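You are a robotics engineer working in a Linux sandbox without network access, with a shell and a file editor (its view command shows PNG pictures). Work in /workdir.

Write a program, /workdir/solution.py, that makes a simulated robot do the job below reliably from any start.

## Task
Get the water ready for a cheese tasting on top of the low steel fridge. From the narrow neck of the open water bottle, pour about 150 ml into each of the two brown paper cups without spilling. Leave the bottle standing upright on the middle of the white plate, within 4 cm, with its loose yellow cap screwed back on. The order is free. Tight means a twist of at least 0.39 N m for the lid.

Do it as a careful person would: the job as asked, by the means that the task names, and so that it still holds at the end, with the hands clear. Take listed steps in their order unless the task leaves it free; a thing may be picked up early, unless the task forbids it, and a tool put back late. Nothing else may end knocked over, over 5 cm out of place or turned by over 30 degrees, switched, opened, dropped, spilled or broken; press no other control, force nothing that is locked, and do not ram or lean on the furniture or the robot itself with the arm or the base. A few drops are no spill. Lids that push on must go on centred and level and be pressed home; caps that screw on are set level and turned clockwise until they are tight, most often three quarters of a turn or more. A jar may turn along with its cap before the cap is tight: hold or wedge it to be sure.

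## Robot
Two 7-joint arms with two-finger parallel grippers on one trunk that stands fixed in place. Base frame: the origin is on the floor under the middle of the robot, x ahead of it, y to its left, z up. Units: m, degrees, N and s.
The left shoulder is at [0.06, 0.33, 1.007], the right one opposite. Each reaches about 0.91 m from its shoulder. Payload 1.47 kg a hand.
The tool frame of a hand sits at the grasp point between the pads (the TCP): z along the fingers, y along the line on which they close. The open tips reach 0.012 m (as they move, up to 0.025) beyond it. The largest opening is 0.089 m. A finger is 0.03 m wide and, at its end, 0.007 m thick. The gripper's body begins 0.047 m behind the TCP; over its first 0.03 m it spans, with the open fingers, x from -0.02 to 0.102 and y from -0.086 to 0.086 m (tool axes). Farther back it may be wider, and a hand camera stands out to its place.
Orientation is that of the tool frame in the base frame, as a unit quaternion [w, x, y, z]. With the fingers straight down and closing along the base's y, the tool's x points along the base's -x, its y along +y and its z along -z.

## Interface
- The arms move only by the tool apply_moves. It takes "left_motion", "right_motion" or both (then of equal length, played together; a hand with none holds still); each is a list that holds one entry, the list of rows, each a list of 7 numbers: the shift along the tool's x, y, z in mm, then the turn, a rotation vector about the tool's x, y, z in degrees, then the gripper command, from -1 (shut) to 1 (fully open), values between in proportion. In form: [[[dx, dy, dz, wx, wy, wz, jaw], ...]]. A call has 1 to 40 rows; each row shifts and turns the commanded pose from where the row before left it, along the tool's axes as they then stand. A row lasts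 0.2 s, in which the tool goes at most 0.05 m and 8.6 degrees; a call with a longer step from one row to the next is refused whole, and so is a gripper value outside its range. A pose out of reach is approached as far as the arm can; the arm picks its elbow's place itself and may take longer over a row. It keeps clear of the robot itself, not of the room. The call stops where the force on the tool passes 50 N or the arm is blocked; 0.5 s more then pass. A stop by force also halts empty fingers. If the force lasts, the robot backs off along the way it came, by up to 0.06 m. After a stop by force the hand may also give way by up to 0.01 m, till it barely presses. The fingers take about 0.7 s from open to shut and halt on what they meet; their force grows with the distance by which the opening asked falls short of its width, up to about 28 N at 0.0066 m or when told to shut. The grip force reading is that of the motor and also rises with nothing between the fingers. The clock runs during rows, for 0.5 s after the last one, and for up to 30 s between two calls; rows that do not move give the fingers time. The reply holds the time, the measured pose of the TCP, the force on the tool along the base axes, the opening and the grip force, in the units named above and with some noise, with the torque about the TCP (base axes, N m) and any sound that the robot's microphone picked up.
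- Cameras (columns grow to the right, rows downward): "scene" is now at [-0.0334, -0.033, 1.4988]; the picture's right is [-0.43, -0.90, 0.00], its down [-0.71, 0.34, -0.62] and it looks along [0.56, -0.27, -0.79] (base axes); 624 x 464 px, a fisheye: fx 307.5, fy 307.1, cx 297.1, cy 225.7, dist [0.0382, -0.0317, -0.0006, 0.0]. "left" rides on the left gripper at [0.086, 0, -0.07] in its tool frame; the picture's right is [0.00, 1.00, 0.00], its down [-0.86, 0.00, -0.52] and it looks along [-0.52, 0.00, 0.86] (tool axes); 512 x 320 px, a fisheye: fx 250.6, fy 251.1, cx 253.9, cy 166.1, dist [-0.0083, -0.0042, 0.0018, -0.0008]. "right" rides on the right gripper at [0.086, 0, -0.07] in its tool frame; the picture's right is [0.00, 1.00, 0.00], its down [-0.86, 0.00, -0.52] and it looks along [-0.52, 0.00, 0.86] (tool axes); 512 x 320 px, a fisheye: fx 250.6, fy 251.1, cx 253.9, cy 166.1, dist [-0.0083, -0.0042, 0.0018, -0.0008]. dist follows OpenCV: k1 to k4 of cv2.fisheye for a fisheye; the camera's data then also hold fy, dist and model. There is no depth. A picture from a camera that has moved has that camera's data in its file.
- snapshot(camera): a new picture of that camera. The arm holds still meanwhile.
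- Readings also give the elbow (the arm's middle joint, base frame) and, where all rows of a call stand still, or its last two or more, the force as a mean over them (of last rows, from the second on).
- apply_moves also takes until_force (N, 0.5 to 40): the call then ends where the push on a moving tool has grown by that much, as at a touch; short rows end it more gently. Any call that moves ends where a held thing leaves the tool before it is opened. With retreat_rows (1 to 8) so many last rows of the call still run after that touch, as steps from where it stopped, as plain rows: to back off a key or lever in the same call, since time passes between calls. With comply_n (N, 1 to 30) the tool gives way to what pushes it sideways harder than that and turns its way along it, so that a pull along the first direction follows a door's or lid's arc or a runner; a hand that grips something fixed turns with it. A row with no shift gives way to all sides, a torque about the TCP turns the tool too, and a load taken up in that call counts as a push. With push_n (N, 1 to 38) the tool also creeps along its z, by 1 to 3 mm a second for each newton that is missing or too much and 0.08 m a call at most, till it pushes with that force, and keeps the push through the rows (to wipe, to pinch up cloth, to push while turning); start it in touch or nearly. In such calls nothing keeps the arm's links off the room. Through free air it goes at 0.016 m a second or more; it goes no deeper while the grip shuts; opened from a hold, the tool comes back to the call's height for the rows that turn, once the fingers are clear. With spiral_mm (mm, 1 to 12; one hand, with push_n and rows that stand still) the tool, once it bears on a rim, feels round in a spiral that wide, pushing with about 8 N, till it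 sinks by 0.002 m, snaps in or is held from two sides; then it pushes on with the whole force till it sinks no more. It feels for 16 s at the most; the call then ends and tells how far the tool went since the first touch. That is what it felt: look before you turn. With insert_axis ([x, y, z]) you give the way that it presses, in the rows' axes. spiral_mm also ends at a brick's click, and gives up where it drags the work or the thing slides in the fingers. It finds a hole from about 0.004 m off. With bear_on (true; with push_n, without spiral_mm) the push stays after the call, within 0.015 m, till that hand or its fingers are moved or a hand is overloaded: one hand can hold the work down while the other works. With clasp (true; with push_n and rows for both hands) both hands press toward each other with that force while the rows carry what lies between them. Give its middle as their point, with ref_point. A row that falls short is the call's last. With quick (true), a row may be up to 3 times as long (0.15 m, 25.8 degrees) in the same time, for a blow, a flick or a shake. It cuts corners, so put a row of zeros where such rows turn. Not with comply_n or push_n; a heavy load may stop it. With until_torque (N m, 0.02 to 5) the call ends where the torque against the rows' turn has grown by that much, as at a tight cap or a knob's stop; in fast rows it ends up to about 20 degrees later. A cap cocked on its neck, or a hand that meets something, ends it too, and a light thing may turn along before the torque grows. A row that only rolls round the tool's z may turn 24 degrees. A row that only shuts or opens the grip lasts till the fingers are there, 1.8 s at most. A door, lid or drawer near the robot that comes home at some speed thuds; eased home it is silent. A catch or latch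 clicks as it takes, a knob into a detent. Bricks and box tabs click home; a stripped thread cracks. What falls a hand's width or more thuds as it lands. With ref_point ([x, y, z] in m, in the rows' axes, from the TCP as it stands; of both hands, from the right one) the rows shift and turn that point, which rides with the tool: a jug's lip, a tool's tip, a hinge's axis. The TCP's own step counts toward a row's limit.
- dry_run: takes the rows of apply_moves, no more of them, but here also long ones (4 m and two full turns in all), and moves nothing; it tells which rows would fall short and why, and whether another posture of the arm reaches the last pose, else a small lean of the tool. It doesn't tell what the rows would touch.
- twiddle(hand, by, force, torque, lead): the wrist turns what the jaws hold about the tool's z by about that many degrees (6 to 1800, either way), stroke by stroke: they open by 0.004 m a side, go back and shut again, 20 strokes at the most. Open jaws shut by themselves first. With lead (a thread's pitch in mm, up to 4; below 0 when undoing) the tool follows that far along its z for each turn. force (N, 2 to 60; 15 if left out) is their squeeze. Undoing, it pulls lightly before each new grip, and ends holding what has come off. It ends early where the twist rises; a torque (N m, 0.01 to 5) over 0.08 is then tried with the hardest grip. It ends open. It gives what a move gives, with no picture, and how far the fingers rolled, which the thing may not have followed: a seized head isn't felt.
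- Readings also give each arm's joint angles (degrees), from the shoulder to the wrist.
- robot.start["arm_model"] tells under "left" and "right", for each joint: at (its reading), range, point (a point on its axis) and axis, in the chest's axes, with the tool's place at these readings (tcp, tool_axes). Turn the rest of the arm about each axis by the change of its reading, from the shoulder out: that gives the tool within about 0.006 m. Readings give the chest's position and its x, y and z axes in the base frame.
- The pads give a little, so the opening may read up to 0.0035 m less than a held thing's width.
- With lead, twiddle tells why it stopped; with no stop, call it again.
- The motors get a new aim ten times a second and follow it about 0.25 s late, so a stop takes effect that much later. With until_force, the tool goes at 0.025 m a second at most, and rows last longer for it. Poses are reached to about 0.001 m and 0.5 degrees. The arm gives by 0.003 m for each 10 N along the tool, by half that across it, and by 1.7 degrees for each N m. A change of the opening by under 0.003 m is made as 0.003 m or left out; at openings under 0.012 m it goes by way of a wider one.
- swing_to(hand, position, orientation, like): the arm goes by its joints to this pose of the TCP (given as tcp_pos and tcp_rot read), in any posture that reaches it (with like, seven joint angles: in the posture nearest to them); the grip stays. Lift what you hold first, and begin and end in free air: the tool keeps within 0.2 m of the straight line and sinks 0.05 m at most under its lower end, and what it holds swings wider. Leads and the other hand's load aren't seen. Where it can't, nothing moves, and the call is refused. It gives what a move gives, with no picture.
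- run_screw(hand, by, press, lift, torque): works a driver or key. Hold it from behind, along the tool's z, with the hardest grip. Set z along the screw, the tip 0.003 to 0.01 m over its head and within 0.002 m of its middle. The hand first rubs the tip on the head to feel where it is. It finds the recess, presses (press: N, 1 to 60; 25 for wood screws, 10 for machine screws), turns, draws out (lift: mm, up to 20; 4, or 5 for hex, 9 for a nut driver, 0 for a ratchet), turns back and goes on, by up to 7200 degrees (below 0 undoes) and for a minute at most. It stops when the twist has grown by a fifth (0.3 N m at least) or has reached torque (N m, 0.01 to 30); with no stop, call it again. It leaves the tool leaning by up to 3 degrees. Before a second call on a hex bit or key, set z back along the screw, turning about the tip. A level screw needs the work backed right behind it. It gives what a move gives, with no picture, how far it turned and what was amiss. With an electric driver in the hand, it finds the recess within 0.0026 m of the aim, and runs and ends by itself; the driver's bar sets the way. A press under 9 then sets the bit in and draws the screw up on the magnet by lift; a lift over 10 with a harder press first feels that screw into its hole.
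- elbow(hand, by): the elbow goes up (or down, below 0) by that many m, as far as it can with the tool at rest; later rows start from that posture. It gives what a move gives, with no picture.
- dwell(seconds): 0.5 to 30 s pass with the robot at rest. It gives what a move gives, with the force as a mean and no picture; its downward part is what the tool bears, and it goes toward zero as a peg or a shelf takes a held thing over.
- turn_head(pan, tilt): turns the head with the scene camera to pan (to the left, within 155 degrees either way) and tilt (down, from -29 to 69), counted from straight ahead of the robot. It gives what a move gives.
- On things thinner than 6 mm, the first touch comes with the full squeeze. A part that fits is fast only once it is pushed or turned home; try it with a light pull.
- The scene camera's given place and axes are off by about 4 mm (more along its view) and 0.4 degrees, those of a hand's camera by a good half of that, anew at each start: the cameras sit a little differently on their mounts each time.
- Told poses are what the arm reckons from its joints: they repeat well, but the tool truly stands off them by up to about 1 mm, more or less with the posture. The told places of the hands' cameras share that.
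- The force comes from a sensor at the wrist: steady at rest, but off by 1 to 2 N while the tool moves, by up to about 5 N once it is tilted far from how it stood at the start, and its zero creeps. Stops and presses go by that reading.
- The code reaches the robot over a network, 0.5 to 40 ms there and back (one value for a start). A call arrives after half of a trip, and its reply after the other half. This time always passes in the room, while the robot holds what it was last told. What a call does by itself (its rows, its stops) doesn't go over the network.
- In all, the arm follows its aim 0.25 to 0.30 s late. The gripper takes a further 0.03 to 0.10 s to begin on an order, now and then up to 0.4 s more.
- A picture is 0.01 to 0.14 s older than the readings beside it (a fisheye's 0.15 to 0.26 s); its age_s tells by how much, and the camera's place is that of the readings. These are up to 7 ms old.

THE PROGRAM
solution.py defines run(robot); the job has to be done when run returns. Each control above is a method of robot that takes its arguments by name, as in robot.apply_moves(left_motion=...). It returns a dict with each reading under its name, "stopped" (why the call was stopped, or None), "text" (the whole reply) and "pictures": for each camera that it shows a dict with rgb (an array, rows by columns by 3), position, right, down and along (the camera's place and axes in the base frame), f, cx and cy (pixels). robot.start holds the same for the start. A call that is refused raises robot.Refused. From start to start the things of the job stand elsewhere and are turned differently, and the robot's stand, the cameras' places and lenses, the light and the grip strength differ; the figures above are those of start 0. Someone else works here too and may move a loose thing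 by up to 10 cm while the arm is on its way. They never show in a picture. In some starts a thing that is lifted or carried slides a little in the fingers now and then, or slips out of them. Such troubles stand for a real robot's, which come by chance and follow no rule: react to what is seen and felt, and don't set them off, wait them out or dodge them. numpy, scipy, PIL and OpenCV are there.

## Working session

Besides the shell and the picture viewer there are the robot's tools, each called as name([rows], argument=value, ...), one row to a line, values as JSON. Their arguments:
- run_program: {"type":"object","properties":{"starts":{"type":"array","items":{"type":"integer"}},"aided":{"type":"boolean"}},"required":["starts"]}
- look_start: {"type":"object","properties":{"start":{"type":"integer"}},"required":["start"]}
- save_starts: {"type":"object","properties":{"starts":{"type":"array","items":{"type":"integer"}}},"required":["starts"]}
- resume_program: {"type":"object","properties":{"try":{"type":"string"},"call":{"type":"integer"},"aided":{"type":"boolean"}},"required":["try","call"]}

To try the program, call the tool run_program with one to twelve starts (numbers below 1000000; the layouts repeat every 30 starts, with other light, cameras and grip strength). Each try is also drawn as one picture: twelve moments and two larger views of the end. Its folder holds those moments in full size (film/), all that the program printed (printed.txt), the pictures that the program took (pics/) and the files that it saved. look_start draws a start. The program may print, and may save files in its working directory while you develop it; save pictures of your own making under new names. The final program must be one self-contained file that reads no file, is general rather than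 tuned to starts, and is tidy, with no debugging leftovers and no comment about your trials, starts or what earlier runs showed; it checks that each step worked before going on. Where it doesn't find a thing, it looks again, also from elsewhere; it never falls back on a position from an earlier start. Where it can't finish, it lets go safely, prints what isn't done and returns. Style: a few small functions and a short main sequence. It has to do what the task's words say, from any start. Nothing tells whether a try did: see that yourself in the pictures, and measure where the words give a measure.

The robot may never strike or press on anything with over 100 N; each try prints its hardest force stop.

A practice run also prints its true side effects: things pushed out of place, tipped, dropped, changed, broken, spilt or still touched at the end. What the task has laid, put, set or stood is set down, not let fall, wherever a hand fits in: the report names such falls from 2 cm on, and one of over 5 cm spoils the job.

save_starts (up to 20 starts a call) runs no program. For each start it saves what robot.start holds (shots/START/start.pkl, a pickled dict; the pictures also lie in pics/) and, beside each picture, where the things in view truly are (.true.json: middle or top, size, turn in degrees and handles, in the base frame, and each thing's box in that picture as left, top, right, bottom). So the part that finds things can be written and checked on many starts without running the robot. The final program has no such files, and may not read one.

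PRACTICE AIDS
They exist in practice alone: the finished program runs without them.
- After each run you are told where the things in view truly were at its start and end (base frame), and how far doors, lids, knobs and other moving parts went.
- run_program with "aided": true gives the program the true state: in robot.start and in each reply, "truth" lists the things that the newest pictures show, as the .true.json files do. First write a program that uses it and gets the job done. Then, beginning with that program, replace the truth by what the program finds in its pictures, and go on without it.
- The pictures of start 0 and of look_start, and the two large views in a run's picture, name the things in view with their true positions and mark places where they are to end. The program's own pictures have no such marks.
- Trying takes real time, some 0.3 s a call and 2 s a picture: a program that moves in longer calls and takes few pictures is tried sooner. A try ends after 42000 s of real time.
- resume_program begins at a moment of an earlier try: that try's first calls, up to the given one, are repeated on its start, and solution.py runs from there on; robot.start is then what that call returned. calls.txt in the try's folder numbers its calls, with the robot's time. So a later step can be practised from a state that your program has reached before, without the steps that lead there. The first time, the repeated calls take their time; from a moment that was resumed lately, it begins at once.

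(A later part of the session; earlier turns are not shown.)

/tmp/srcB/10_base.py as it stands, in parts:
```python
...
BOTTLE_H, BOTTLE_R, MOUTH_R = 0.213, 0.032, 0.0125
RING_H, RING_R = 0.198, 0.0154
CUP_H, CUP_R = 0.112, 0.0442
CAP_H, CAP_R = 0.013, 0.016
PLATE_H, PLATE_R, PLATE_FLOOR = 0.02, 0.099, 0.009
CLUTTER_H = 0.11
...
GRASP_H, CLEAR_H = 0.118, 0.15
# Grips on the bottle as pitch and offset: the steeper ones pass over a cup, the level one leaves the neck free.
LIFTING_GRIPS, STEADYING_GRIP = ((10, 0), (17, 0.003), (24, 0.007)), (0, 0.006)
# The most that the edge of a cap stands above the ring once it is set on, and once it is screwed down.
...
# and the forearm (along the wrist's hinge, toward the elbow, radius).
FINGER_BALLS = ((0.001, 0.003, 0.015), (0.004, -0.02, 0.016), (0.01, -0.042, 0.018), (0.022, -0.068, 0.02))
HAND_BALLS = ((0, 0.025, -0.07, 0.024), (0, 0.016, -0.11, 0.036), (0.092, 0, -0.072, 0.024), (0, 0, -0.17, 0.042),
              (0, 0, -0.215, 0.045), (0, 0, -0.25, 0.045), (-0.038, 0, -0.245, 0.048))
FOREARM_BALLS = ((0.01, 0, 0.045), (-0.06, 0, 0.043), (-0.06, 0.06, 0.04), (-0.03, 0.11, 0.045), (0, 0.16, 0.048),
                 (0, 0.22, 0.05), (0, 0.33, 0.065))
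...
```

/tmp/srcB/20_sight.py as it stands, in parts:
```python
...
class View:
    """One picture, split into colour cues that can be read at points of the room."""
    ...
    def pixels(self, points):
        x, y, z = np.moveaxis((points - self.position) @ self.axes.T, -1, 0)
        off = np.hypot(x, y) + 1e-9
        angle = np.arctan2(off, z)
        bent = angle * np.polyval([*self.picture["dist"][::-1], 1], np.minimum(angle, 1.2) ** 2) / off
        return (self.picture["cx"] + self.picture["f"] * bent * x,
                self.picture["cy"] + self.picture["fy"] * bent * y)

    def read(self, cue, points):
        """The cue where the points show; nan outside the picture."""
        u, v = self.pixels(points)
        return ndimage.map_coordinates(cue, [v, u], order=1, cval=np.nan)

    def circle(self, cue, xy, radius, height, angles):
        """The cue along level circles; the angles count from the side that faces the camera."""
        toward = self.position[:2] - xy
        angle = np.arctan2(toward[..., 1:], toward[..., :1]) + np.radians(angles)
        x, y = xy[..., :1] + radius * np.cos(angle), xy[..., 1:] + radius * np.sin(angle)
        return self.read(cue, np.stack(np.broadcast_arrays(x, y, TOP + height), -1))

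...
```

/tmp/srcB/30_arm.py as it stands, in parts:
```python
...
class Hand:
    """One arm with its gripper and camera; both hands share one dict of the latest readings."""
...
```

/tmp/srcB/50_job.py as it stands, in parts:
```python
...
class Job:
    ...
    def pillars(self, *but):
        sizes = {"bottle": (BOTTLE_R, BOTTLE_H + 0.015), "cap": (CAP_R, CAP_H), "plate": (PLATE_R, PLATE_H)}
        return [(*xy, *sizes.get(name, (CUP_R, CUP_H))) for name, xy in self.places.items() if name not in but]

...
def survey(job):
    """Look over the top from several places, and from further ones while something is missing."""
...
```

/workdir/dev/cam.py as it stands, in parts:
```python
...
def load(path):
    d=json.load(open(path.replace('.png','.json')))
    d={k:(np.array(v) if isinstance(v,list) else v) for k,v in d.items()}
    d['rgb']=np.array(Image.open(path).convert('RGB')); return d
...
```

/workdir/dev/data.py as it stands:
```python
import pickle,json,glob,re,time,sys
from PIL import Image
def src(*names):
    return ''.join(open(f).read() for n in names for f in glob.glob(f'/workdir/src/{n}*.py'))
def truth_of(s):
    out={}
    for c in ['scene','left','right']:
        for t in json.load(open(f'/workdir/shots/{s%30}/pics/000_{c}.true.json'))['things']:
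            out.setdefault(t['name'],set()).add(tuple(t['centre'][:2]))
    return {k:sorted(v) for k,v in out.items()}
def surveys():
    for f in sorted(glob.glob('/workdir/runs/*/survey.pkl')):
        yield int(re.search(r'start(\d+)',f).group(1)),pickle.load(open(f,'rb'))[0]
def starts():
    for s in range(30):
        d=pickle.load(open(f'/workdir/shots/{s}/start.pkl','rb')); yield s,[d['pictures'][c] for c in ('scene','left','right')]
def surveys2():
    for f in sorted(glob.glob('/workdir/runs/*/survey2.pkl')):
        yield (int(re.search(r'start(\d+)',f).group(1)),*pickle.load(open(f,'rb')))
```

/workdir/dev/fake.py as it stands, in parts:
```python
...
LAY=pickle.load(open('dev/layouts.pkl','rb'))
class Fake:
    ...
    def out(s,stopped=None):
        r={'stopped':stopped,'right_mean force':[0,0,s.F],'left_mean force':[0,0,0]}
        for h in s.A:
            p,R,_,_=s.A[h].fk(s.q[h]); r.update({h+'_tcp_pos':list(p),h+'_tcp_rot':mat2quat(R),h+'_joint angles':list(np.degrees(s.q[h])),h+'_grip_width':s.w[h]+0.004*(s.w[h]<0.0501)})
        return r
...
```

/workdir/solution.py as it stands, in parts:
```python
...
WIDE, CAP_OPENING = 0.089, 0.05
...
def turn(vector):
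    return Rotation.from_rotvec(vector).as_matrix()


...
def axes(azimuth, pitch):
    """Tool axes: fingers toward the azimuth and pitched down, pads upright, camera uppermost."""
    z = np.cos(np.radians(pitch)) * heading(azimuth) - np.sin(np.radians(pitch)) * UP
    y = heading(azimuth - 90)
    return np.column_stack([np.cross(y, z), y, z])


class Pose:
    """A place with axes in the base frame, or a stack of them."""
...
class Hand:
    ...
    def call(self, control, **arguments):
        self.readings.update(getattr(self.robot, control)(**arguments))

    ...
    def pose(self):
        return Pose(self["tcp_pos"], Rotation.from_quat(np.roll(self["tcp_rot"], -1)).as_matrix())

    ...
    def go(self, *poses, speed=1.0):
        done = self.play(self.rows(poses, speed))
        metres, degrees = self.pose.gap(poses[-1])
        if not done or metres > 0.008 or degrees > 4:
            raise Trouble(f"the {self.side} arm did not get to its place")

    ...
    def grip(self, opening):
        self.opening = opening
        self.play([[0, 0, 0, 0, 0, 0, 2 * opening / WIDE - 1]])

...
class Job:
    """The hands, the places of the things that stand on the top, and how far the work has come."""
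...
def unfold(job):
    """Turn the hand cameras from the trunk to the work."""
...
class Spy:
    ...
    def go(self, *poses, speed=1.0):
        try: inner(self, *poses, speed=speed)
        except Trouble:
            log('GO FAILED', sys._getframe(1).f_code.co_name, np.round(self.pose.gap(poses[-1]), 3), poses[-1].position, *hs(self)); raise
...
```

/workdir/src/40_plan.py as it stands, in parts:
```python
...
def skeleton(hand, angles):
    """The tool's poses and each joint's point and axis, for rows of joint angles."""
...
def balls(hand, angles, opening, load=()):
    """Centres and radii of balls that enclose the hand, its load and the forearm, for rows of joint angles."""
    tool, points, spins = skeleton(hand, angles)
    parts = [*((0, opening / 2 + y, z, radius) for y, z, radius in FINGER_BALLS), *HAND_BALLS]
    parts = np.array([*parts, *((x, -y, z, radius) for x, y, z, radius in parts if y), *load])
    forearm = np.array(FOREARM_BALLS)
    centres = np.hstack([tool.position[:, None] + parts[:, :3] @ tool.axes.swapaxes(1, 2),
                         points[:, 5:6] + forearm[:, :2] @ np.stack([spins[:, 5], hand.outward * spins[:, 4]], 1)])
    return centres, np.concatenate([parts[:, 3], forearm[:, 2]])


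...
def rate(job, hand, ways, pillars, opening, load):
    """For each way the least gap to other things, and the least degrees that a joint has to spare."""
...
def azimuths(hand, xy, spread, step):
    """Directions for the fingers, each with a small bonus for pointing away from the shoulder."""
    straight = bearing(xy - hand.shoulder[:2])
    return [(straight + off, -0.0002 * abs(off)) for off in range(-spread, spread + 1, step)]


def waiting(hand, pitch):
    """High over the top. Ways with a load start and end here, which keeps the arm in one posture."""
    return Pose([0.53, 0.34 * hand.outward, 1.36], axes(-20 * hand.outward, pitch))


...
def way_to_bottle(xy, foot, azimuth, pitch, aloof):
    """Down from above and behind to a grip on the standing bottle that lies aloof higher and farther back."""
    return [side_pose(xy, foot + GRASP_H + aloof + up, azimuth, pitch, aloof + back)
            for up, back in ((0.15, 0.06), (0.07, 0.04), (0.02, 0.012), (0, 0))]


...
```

View /workdir/view/a.png

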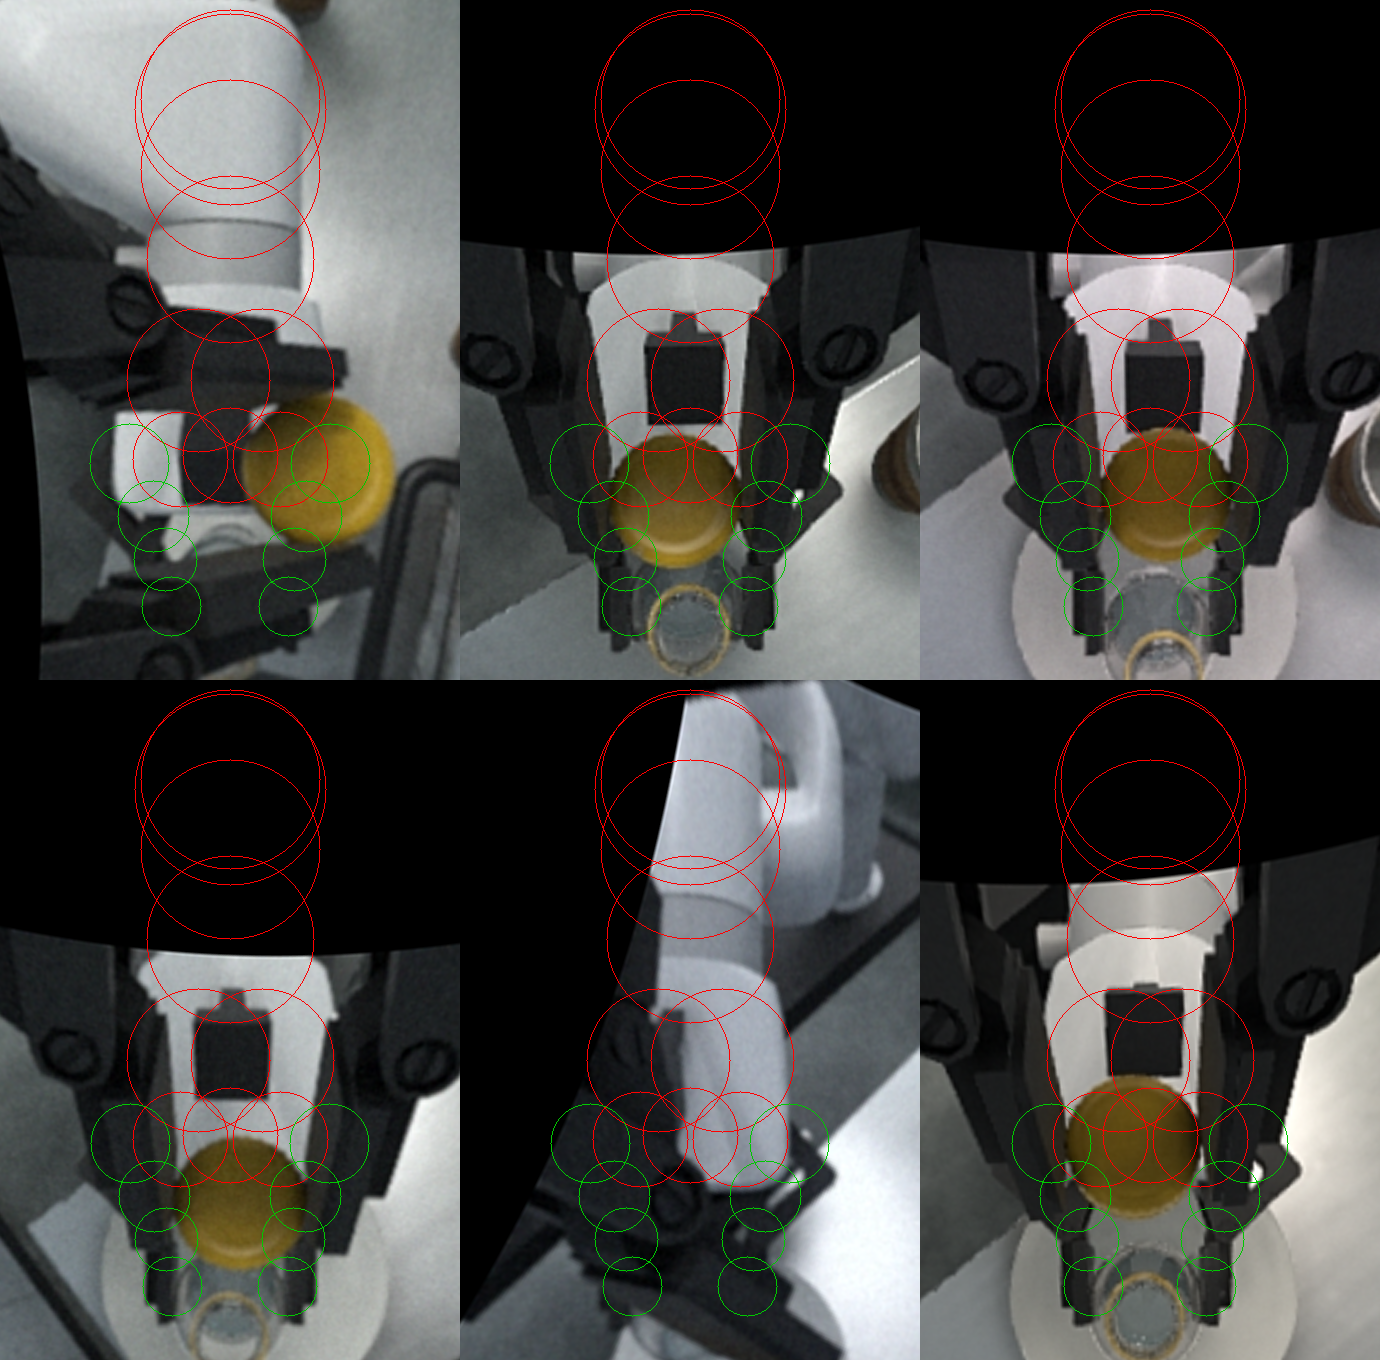

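```bash
cd /workdir && mkdir -p /tmp/srcC && cp src/* /tmp/srcC/ && cat src/*.py > solution.py && cat >> solution.py <<'E'

import pickle
def run(robot):
    job = Job(robot); unfold(job); hand = job.right; out = []
    hand.call("turn_head", pan=0, tilt=28)
    def shot():
        p = robot.snapshot(camera="scene")["pictures"]["scene"]
        out.append((p, hand.pose.position, hand.pose.axes, hand["grip_width"], hand["joint angles"]))
    frame = turn(np.radians([0, 28, 0])) @ axes(90, 0)
    hand.go(Pose([0.42, -0.1, 1.3], axes(70, 20)), Pose([0.36, 0.1, 1.29], frame)); shot()
    hand.grip(0.056); shot()
    hand.go(Pose([0.36, 0.03, 1.29], frame)); shot()
    hand.grip(WIDE)
    hand.go(Pose([0.36, 0.08, 1.29], turn(np.radians([0, -62, 0])) @ axes(90, 0))); shot()
    hand.grip(0.056); shot()
    pickle.dump(out, open("hand.pkl", "wb"))
E
```

```text
(no output)
```

run_program(starts=[0], aided=true)

```text
start 0: the program ran to its end; ended at 27 s after 16 calls; force stops 0; side effects: none; picture: runs/015_start0/film.png
truly, at the start (base frame, m): water bottle middle [0.837, 0.019, 0.976], turned 166.0 degrees; paper cup middle [0.649, -0.131, 0.926], turned 106.0 degrees; paper cup middle [0.581, -0.381, 0.926], turned 124.0 degrees; tasting plate middle [0.528, 0.202, 0.88], turned 163.0 degrees
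truly, at the end (base frame, m): water bottle middle [0.837, 0.019, 0.976], turned 166.0 degrees; paper cup middle [0.649, -0.131, 0.926], turned 106.0 degrees; paper cup middle [0.581, -0.381, 0.926], turned 124.0 degrees; tasting plate middle [0.528, 0.202, 0.88], turned 163.0 degrees
```

```bash
cd /workdir && cat > /tmp/side2.py <<'E'
import sys; sys.path.insert(0,'dev')
from data import *
exec(src('10','20'))
ims=[]
for k,(p,pos,R,w,q) in enumerate(pickle.load(open('runs/015_start0/hand.pkl','rb'))):
    v=View(p); ax=0 if k<3 else 1
    d=pos-0.1*R[:,2]-v.position; print(k,(d/np.linalg.norm(d))@R,np.linalg.norm(d),w)
    x,z=np.meshgrid(np.arange(-0.115,0.115,0.0005),np.arange(-0.3,0.04,0.0005))
    u,vv=v.pixels(pos+x[...,None]*R[:,ax]+z[...,None]*R[:,2])
    im=cv2.remap(p['rgb'],u.astype(np.float32),vv.astype(np.float32),cv2.INTER_CUBIC)
    px=lambda x,z:(int((x+0.115)/0.0005),int((z+0.3)/0.0005))
    B=[*((0,w/2+y,z,r) for y,z,r in FINGER_BALLS),*HAND_BALLS]; B+=[(a,-b,c,r) for a,b,c,r in B]
    for b in B: cv2.circle(im,px(b[ax],b[2]),int(b[3]/0.0005),(255,0,0),1)
    ims.append(im)
Image.fromarray(np.vstack([np.hstack(ims[:3]),np.hstack(ims[3:]+[0*ims[0]])])).save('view/a.png')
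E
python3 /tmp/side2.py
```

```text
0 [-0.08822816  0.99606935  0.00785061] 0.4420200612132222 0.0887
1 [-0.08705706  0.99619677  0.00361546] 0.44262203214903306 0.056
2 [-0.09861677  0.98197922 -0.16121893] 0.4488307279932096 0.056
3 [-0.99491233 -0.09207699 -0.04088126] 0.4428431518606079 0.0887
4 [-0.99489519 -0.09226462 -0.0408754 ] 0.4428982033546911 0.056
```

View /workdir/view/a.png

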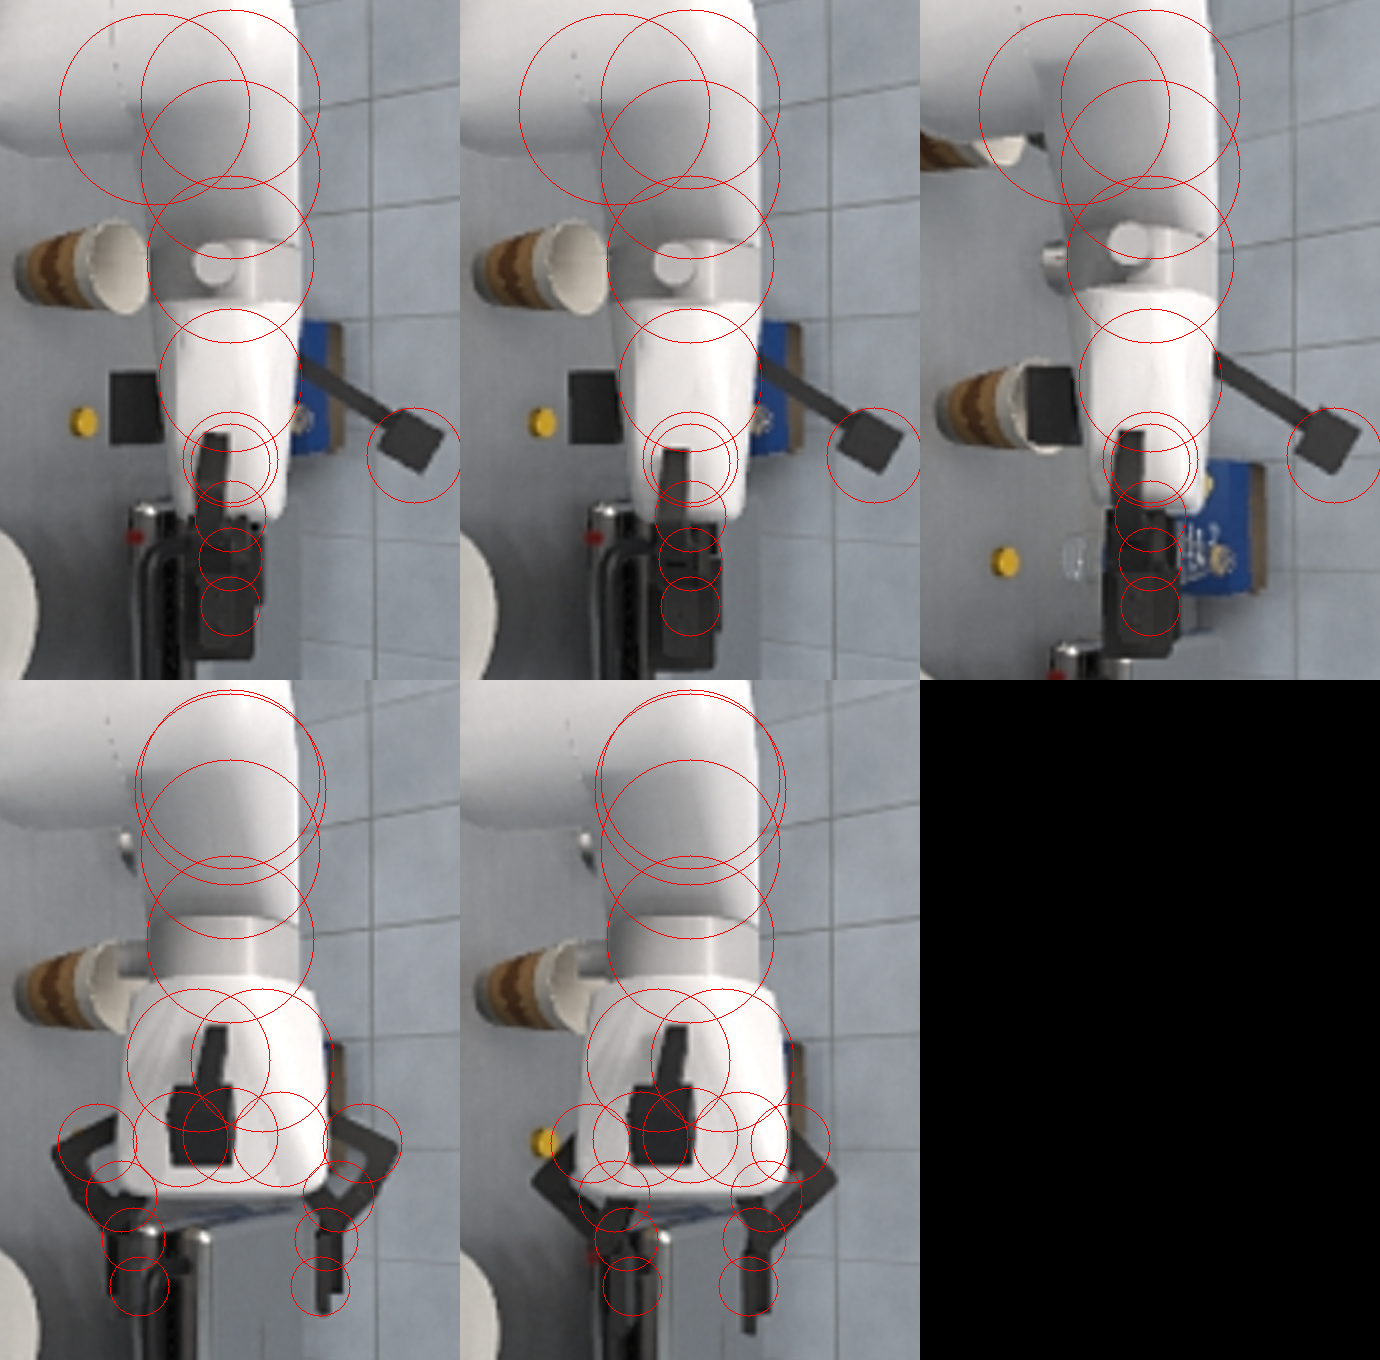

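```bash
cd /workdir && cat > /tmp/wr.py <<'E'
import sys; sys.path.insert(0,'dev')
from data import *
exec(src('10','20','30','40'))
np.set_printoptions(precision=3,suppress=True,linewidth=200)
st=pickle.load(open('shots/0/start.pkl','rb'))
Q=[o[4] for o in pickle.load(open('runs/015_start0/hand.pkl','rb'))]+[[-10,-49,-6,106,20,84,-30],[32,14,-3,114,103,34,-121],[42,9,-7,134,128,66,-151],[-72,-15,128,139,17,-30,3]]
for side in ('right','left'):
    h=Hand(None,side,st)
    tool,pts,sp=skeleton(h,np.array(Q,float))
    for k,q in enumerate(Q): print(side,np.round(q),[(pts[k,j]-tool.position[k])@tool.axes[k] for j in (4,5,6)],sp[k,5]@tool.axes[k],sp[k,6]@tool.axes[k])
E
python3 /tmp/wr.py
```

```text
right [ 42. -22.  -2. 123.  98.  50. -76.] [array([-0.019, -0.074, -0.247]), array([-0.019, -0.074, -0.247]), array([ 0.  ,  0.  , -0.15])] [ 0.97  -0.245 -0.   ] [-0.  0.  1.]
right [ 42. -22.  -2. 123.  98.  51. -76.] [array([-0.019, -0.074, -0.247]), array([-0.019, -0.074, -0.247]), array([ 0.  ,  0.  , -0.15])] [ 0.97  -0.245 -0.   ] [-0.  0.  1.]
right [ 39. -30.  -8. 130.  92.  58. -74.] [array([-0.021, -0.073, -0.247]), array([-0.021, -0.073, -0.247]), array([ 0.  ,  0.  , -0.15])] [ 0.962 -0.274 -0.   ] [-0.  0.  1.]
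right [  38.  -24.   -2.  125.   97.   54. -165.] [array([ 0.074, -0.02 , -0.247]), array([ 0.074, -0.02 , -0.247]), array([ 0.  ,  0.  , -0.15])] [ 0.257  0.966 -0.   ] [-0.  0.  1.]
right [  38.  -24.   -2.  125.   97.   54. -165.] [array([ 0.074, -0.02 , -0.247]), array([ 0.074, -0.02 , -0.247]), array([ 0.  ,  0.  , -0.15])] [ 0.259  0.966 -0.   ] [-0.  0.  1.]
right [-10 -49  -6 106  20  84 -30] [array([-0.066, -0.038, -0.247]), array([-0.066, -0.038, -0.247]), array([ 0.  ,  0.  , -0.15])] [ 0.5   -0.866 -0.   ] [-0.  0.  1.]
right [  32   14   -3  114  103   34 -121] [array([ 0.039, -0.065, -0.247]), array([ 0.039, -0.065, -0.247]), array([ 0.  ,  0.  , -0.15])] [ 0.857  0.515 -0.   ] [-0.  0.  1.]
right [  42    9   -7  134  128   66 -151] [array([ 0.067, -0.037, -0.247]), array([ 0.067, -0.037, -0.247]), array([ 0.  ,  0.  , -0.15])] [ 0.485  0.875 -0.   ] [-0.  0.  1.]
right [-72 -15 128 139  17 -30   3] [array([-0.076,  0.004, -0.247]), array([-0.076,  0.004, -0.247]), array([ 0.  ,  0.  , -0.15])] [-0.052 -0.999 -0.   ] [-0.  0.  1.]
left [ 42. -22.  -2. 123.  98.  50. -76.] [array([-0.019,  0.074, -0.247]), array([-0.019,  0.074, -0.247]), array([ 0.  , -0.  , -0.15])] [-0.969 -0.245  0.   ] [ 0. -0. -1.]
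left [ 42. -22.  -2. 123.  98.  51. -76.] [array([-0.019,  0.074, -0.247]), array([-0.019,  0.074, -0.247]), array([ 0.  , -0.  , -0.15])] [-0.969 -0.245  0.   ] [ 0. -0. -1.]
left [ 39. -30.  -8. 130.  92.  58. -74.] [array([-0.021,  0.073, -0.247]), array([-0.021,  0.073, -0.247]), array([ 0.  , -0.  , -0.15])] [-0.962 -0.274  0.   ] [ 0. -0. -1.]
left [  38.  -24.   -2.  125.   97.   54. -165.] [array([ 0.073,  0.02 , -0.247]), array([ 0.073,  0.02 , -0.247]), array([ 0.  , -0.  , -0.15])] [-0.257  0.966  0.   ] [ 0. -0. -1.]
left [  38.  -24.   -2.  125.   97.   54. -165.] [array([ 0.073,  0.02 , -0.247]), array([ 0.073,  0.02 , -0.247]), array([ 0.  , -0.  , -0.15])] [-0.259  0.966  0.   ] [ 0. -0. -1.]
left [-10 -49  -6 106  20  84 -30] [array([-0.066,  0.038, -0.247]), array([-0.066,  0.038, -0.247]), array([ 0.  , -0.  , -0.15])] [-0.5   -0.866  0.   ] [ 0. -0. -1.]
left [  32   14   -3  114  103   34 -121] [array([ 0.039,  0.065, -0.247]), array([ 0.039,  0.065, -0.247]), array([ 0.  , -0.  , -0.15])] [-0.857  0.515  0.   ] [ 0. -0. -1.]
left [  42    9   -7  134  128   66 -151] [array([ 0.066,  0.037, -0.247]), array([ 0.066,  0.037, -0.247]), array([ 0.  , -0.  , -0.15])] [-0.485  0.875  0.   ] [ 0. -0. -1.]
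left [-72 -15 128 139  17 -30   3] [array([-0.076, -0.004, -0.247]), array([-0.076, -0.004, -0.247]), array([ 0.  , -0.  , -0.15])] [ 0.052 -0.999  0.   ] [ 0. -0. -1.]
```

```bash
cd /workdir && python3 - <<'E'
import re
def sub(f,a,b,n=1):
    s=open(f).read(); assert s.count(a)>=1,(f,a); open(f,'w').write(s.replace(a,b) if n==0 else s.replace(a,b,n))
f='src/10_base.py'
sub(f,'RING_H, RING_R = 0.198, 0.0154','RING_H, RING_R = 0.198, 0.0146')
sub(f,'0.02, 0.099, 0.009','0.02, 0.099, 0.0065')
sub(f,'''# Grips on the bottle as pitch and offset: the steeper ones pass over a cup, the level one leaves the neck free.
LIFTING_GRIPS, STEADYING_GRIP = ((10, 0), (17, 0.003), (24, 0.007)), (0, 0.006)''','''# Grips on the bottle as pitch and offset; the level one leaves the neck free.
LIFTING_GRIPS, STEADYING_GRIPS = ((10, 0), (17, 0.003)), ((0, 0.006),)''')
s=open(f).read(); a=s.index('FINGER_BALLS = '); b=s.index('FOREARM_BALLS = ')
open(f,'w').write(s[:a]+'''FINGER_BALLS = ((0.001, 0.003, 0.015), (0.004, -0.02, 0.016), (0.014, -0.042, 0.02), (0.025, -0.06, 0.021))
HAND_BALLS = ((0, 0.026, -0.068, 0.031), (0, 0.016, -0.11, 0.036), (0.092, 0, -0.078, 0.024), (-0.042, 0.01, -0.097, 0.025),
              (0, 0.012, -0.165, 0.04), (0, 0, -0.21, 0.042), (0, 0, -0.25, 0.045))
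'''+s[b:])
f='src/40_plan.py'
sub(f,'''    forearm = np.array(FOREARM_BALLS)
    centres = np.hstack([tool.position[:, None] + parts[:, :3] @ tool.axes.swapaxes(1, 2),
                         points[:, 5:6] + forearm[:, :2] @ np.stack([spins[:, 5], hand.outward * spins[:, 4]], 1)])
    return centres, np.concatenate([parts[:, 3], forearm[:, 2]])''','''    forearm, wrist = np.array(FOREARM_BALLS), points[:, 5:6]
    centres = np.hstack([tool.position[:, None] + parts[:, :3] @ tool.axes.swapaxes(1, 2),
                         wrist + forearm[:, :2] @ np.stack([spins[:, 5], hand.outward * spins[:, 4]], 1),
                         (wrist + (tool.position - 0.24 * tool.axes[..., 2])[:, None]) / 2])
    return centres, np.array([*parts[:, 3], *forearm[:, 2], 0.045])''')
E
cat > /tmp/tg.py <<'E'
import sys; sys.path.insert(0,'dev')
import fake; from fake import *
for n in range(30):
    fake.L=L=LAY[n]; fake.ORDER=0; fake.OUT=[]; F=Fake(n); job=Job(F); unfold(job); survey(job); xy=job.places['bottle']; out=[]
    for hand in (job.right,job.left):
        for pitch,aloof in LIFTING_GRIPS:
            A=azimuths(hand,xy,72,3)
            g,s=rate(job,hand,[[waiting(hand,pitch),*way_to_bottle(xy,0,a,pitch,aloof)] for a,_ in A],job.pillars('bottle'),WIDE,())
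            m=np.where(s>6,np.minimum(g,0.03)+0.001*np.minimum(s,24)+[b for _,b in A],-1); k=m.argmax()
            out.append(f'{hand.side[0]}{pitch}: az{A[k][0]:4.0f} gap{g[k]*1000:4.0f} sp{s[k]:3.0f} m{m[k]*1000:4.0f}')
    print(n,xy,' | '.join(out),flush=True)
E
python3 /tmp/tg.py
```

```text
0 [0.837 0.019] r10: az   6 gap   8 sp 38 m  28 | r17: az  24 gap  31 sp 41 m  54 | l10: az  -7 gap  14 sp 51 m  35 | l17: az   2 gap  30 sp 47 m  49
1 [0.522 0.086] r10: az  42 gap  49 sp 34 m  54 | r17: az  42 gap  54 sp 37 m  54 | l10: az -13 gap  80 sp 22 m  49 | l17: az -52 gap  65 sp 23 m  49
2 [0.522 0.099] r10: az  19 gap   8 sp 23 m  25 | r17: az  25 gap   9 sp 42 m  30 | l10: az -57 gap  54 sp 23 m  47 | l17: az -54 gap  55 sp 24 m  48
3 [ 0.504 -0.033] r10: az  16 gap  15 sp 21 m  33 | r17: az  13 gap  25 sp 28 m  45 | l10: az -39 gap  52 sp 27 m  54 | l17: az -39 gap  55 sp 28 m  54
4 [0.474 0.03 ] r10: az  23 gap  13 sp 23 m  33 | r17: az  23 gap  19 sp 31 m  40 | l10: az -21 gap  53 sp 23 m  50 | l17: az -18 gap  54 sp 24 m  50
5 [ 0.46  -0.073] r10: az  72 gap  35 sp 25 m  46 | r17: az  66 gap  63 sp 24 m  47 | l10: az -45 gap  86 sp 27 m  54 | l17: az -45 gap 101 sp 27 m  54
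6 [0.578 0.118] r10: az  23 gap  15 sp 39 m  36 | r17: az  26 gap  22 sp 38 m  43 | l10: az -22 gap  43 sp 24 m  54 | l17: az -22 gap  47 sp 25 m  54
7 [ 0.767 -0.015] r10: az  33 gap  29 sp 22 m  49 | r17: az  30 gap  41 sp 28 m  53 | l10: az -23 gap  23 sp 49 m  47 | l17: az -59 gap  48 sp 20 m  43
8 [ 0.677 -0.016] r10: az  69 gap  10 sp 50 m  26 | r17: az  66 gap  17 sp 52 m  33 | l10: az -50 gap  29 sp 28 m  49 | l17: az -47 gap  30 sp 43 m  50
9 [0.493 0.186] r10: az  44 gap  75 sp 42 m  53 | r17: az  47 gap 102 sp 45 m  53 | l10: az -63 gap  54 sp 24 m  45 | l17: az -63 gap  69 sp 26 m  45
10 [ 0.508 -0.08 ] r10: az  14 gap  29 sp 23 m  49 | r17: az  11 gap  37 sp 24 m  50 | l10: az -39 gap  64 sp 34 m  53 | l17: az -39 gap  67 sp 35 m  53
11 [0.59  0.052] r10: az  30 gap  -7 sp 41 m  16 | r17: az  33 gap   1 sp 44 m  24 | l10: az -64 gap  31 sp 39 m  47 | l17: az -58 gap  30 sp 46 m  48
12 [ 0.432 -0.007] r10: az  29 gap  -5 sp 14 m   7 | r17: az  41 gap   3 sp 13 m  16 | l10: az -69 gap  48 sp 25 m  49 | l17: az -57 gap  43 sp 25 m  51
13 [0.695 0.029] r10: az   5 gap  30 sp 39 m  49 | r17: az  11 gap  27 sp 41 m  47 | l10: az -19 gap  38 sp 46 m  53 | l17: az -22 gap  44 sp 49 m  53
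14 [0.564 0.118] r10: az  39 gap  51 sp 41 m  53 | r17: az  42 gap  84 sp 45 m  54 | l10: az -23 gap  58 sp 23 m  53 | l17: az -23 gap  72 sp 24 m  54
15 [ 0.667 -0.043] r10: az   7 gap  24 sp 26 m  45 | r17: az  85 gap  40 sp 38 m  42 | l10: az -23 gap  30 sp 49 m  52 | l17: az -29 gap  60 sp 52 m  53
16 [ 0.527 -0.084] r10: az   7 gap  25 sp 29 m  45 | r17: az  10 gap  27 sp 25 m  48 | l10: az -42 gap  61 sp 33 m  54 | l17: az -42 gap  72 sp 37 m  54
17 [ 0.546 -0.045] r10: az 102 gap   3 sp 47 m  13 | r17: az 102 gap   9 sp 47 m  19 | l10: az-110 gap  19 sp 31 m  29 | l17: az-110 gap  22 sp 27 m  32
18 [ 0.622 -0.07 ] r10: az  19 gap  14 sp 37 m  36 | r17: az  22 gap  20 sp 37 m  43 | l10: az -29 gap  36 sp 43 m  53 | l17: az -35 gap  35 sp 47 m  54
19 [ 0.592 -0.065] r10: az  23 gap  43 sp 32 m  53 | r17: az  26 gap  44 sp 32 m  54 | l10: az -19 gap  44 sp 40 m  50 | l17: az -28 gap  67 sp 48 m  52
20 [ 0.472 -0.06 ] r10: az  15 gap  31 sp 18 m  45 | r17: az  18 gap  53 sp 16 m  43 | l10: az -43 gap  52 sp 26 m  54 | l17: az -43 gap  53 sp 27 m  54
21 [0.771 0.097] r10: az  19 gap  33 sp 55 m  52 | r17: az  31 gap  38 sp 33 m  54 | l10: az   9 gap  31 sp 29 m  49 | l17: az   6 gap  31 sp 54 m  49
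22 [0.474 0.054] r10: az  40 gap  -6 sp 26 m  17 | r17: az  43 gap   1 sp 27 m  25 | l10: az -67 gap  49 sp 25 m  47 | l17: az -61 gap  48 sp 25 m  49
23 [0.503 0.077] r10: az  28 gap  99 sp 34 m  51 | r17: az  37 gap  63 sp 35 m  53 | l10: az  -9 gap  31 sp 24 m  50 | l17: az -54 gap 129 sp 25 m  49
24 [0.472 0.148] r10: az  49 gap  55 sp 35 m  54 | r17: az  49 gap  59 sp 39 m  54 | l10: az -69 gap  50 sp 23 m  44 | l17: az -69 gap  65 sp 24 m  45
25 [0.485 0.099] r10: az  42 gap  64 sp 34 m  53 | r17: az  42 gap  79 sp 34 m  53 | l10: az -68 gap  56 sp 24 m  46 | l17: az -65 gap  71 sp 24 m  46
26 [0.425 0.034] r10: az  78 gap  34 sp 25 m  47 | r17: az  72 gap  67 sp 24 m  49 | l10: az -69 gap  77 sp 25 m  48 | l17: az -48 gap 106 sp 24 m  52
27 [ 0.501 -0.085] r10: az  62 gap 100 sp 23 m  47 | r17: az  59 gap 103 sp 24 m  48 | l10: az -40 gap  89 sp 34 m  53 | l17: az -43 gap 104 sp 34 m  54
28 [ 0.496 -0.189] r10: az  -3 gap  35 sp 15 m  40 | r17: az  63 gap  28 sp 30 m  43 | l10: az -41 gap  36 sp 43 m  52 | l17: az -44 gap  37 sp 45 m  53
29 [0.806 0.078] r10: az  14 gap  21 sp 44 m  42 | r17: az -10 gap  30 sp 33 m  46 | l10: az  -4 gap  26 sp 55 m  47 | l17: az -13 gap  29 sp 58 m  51
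```

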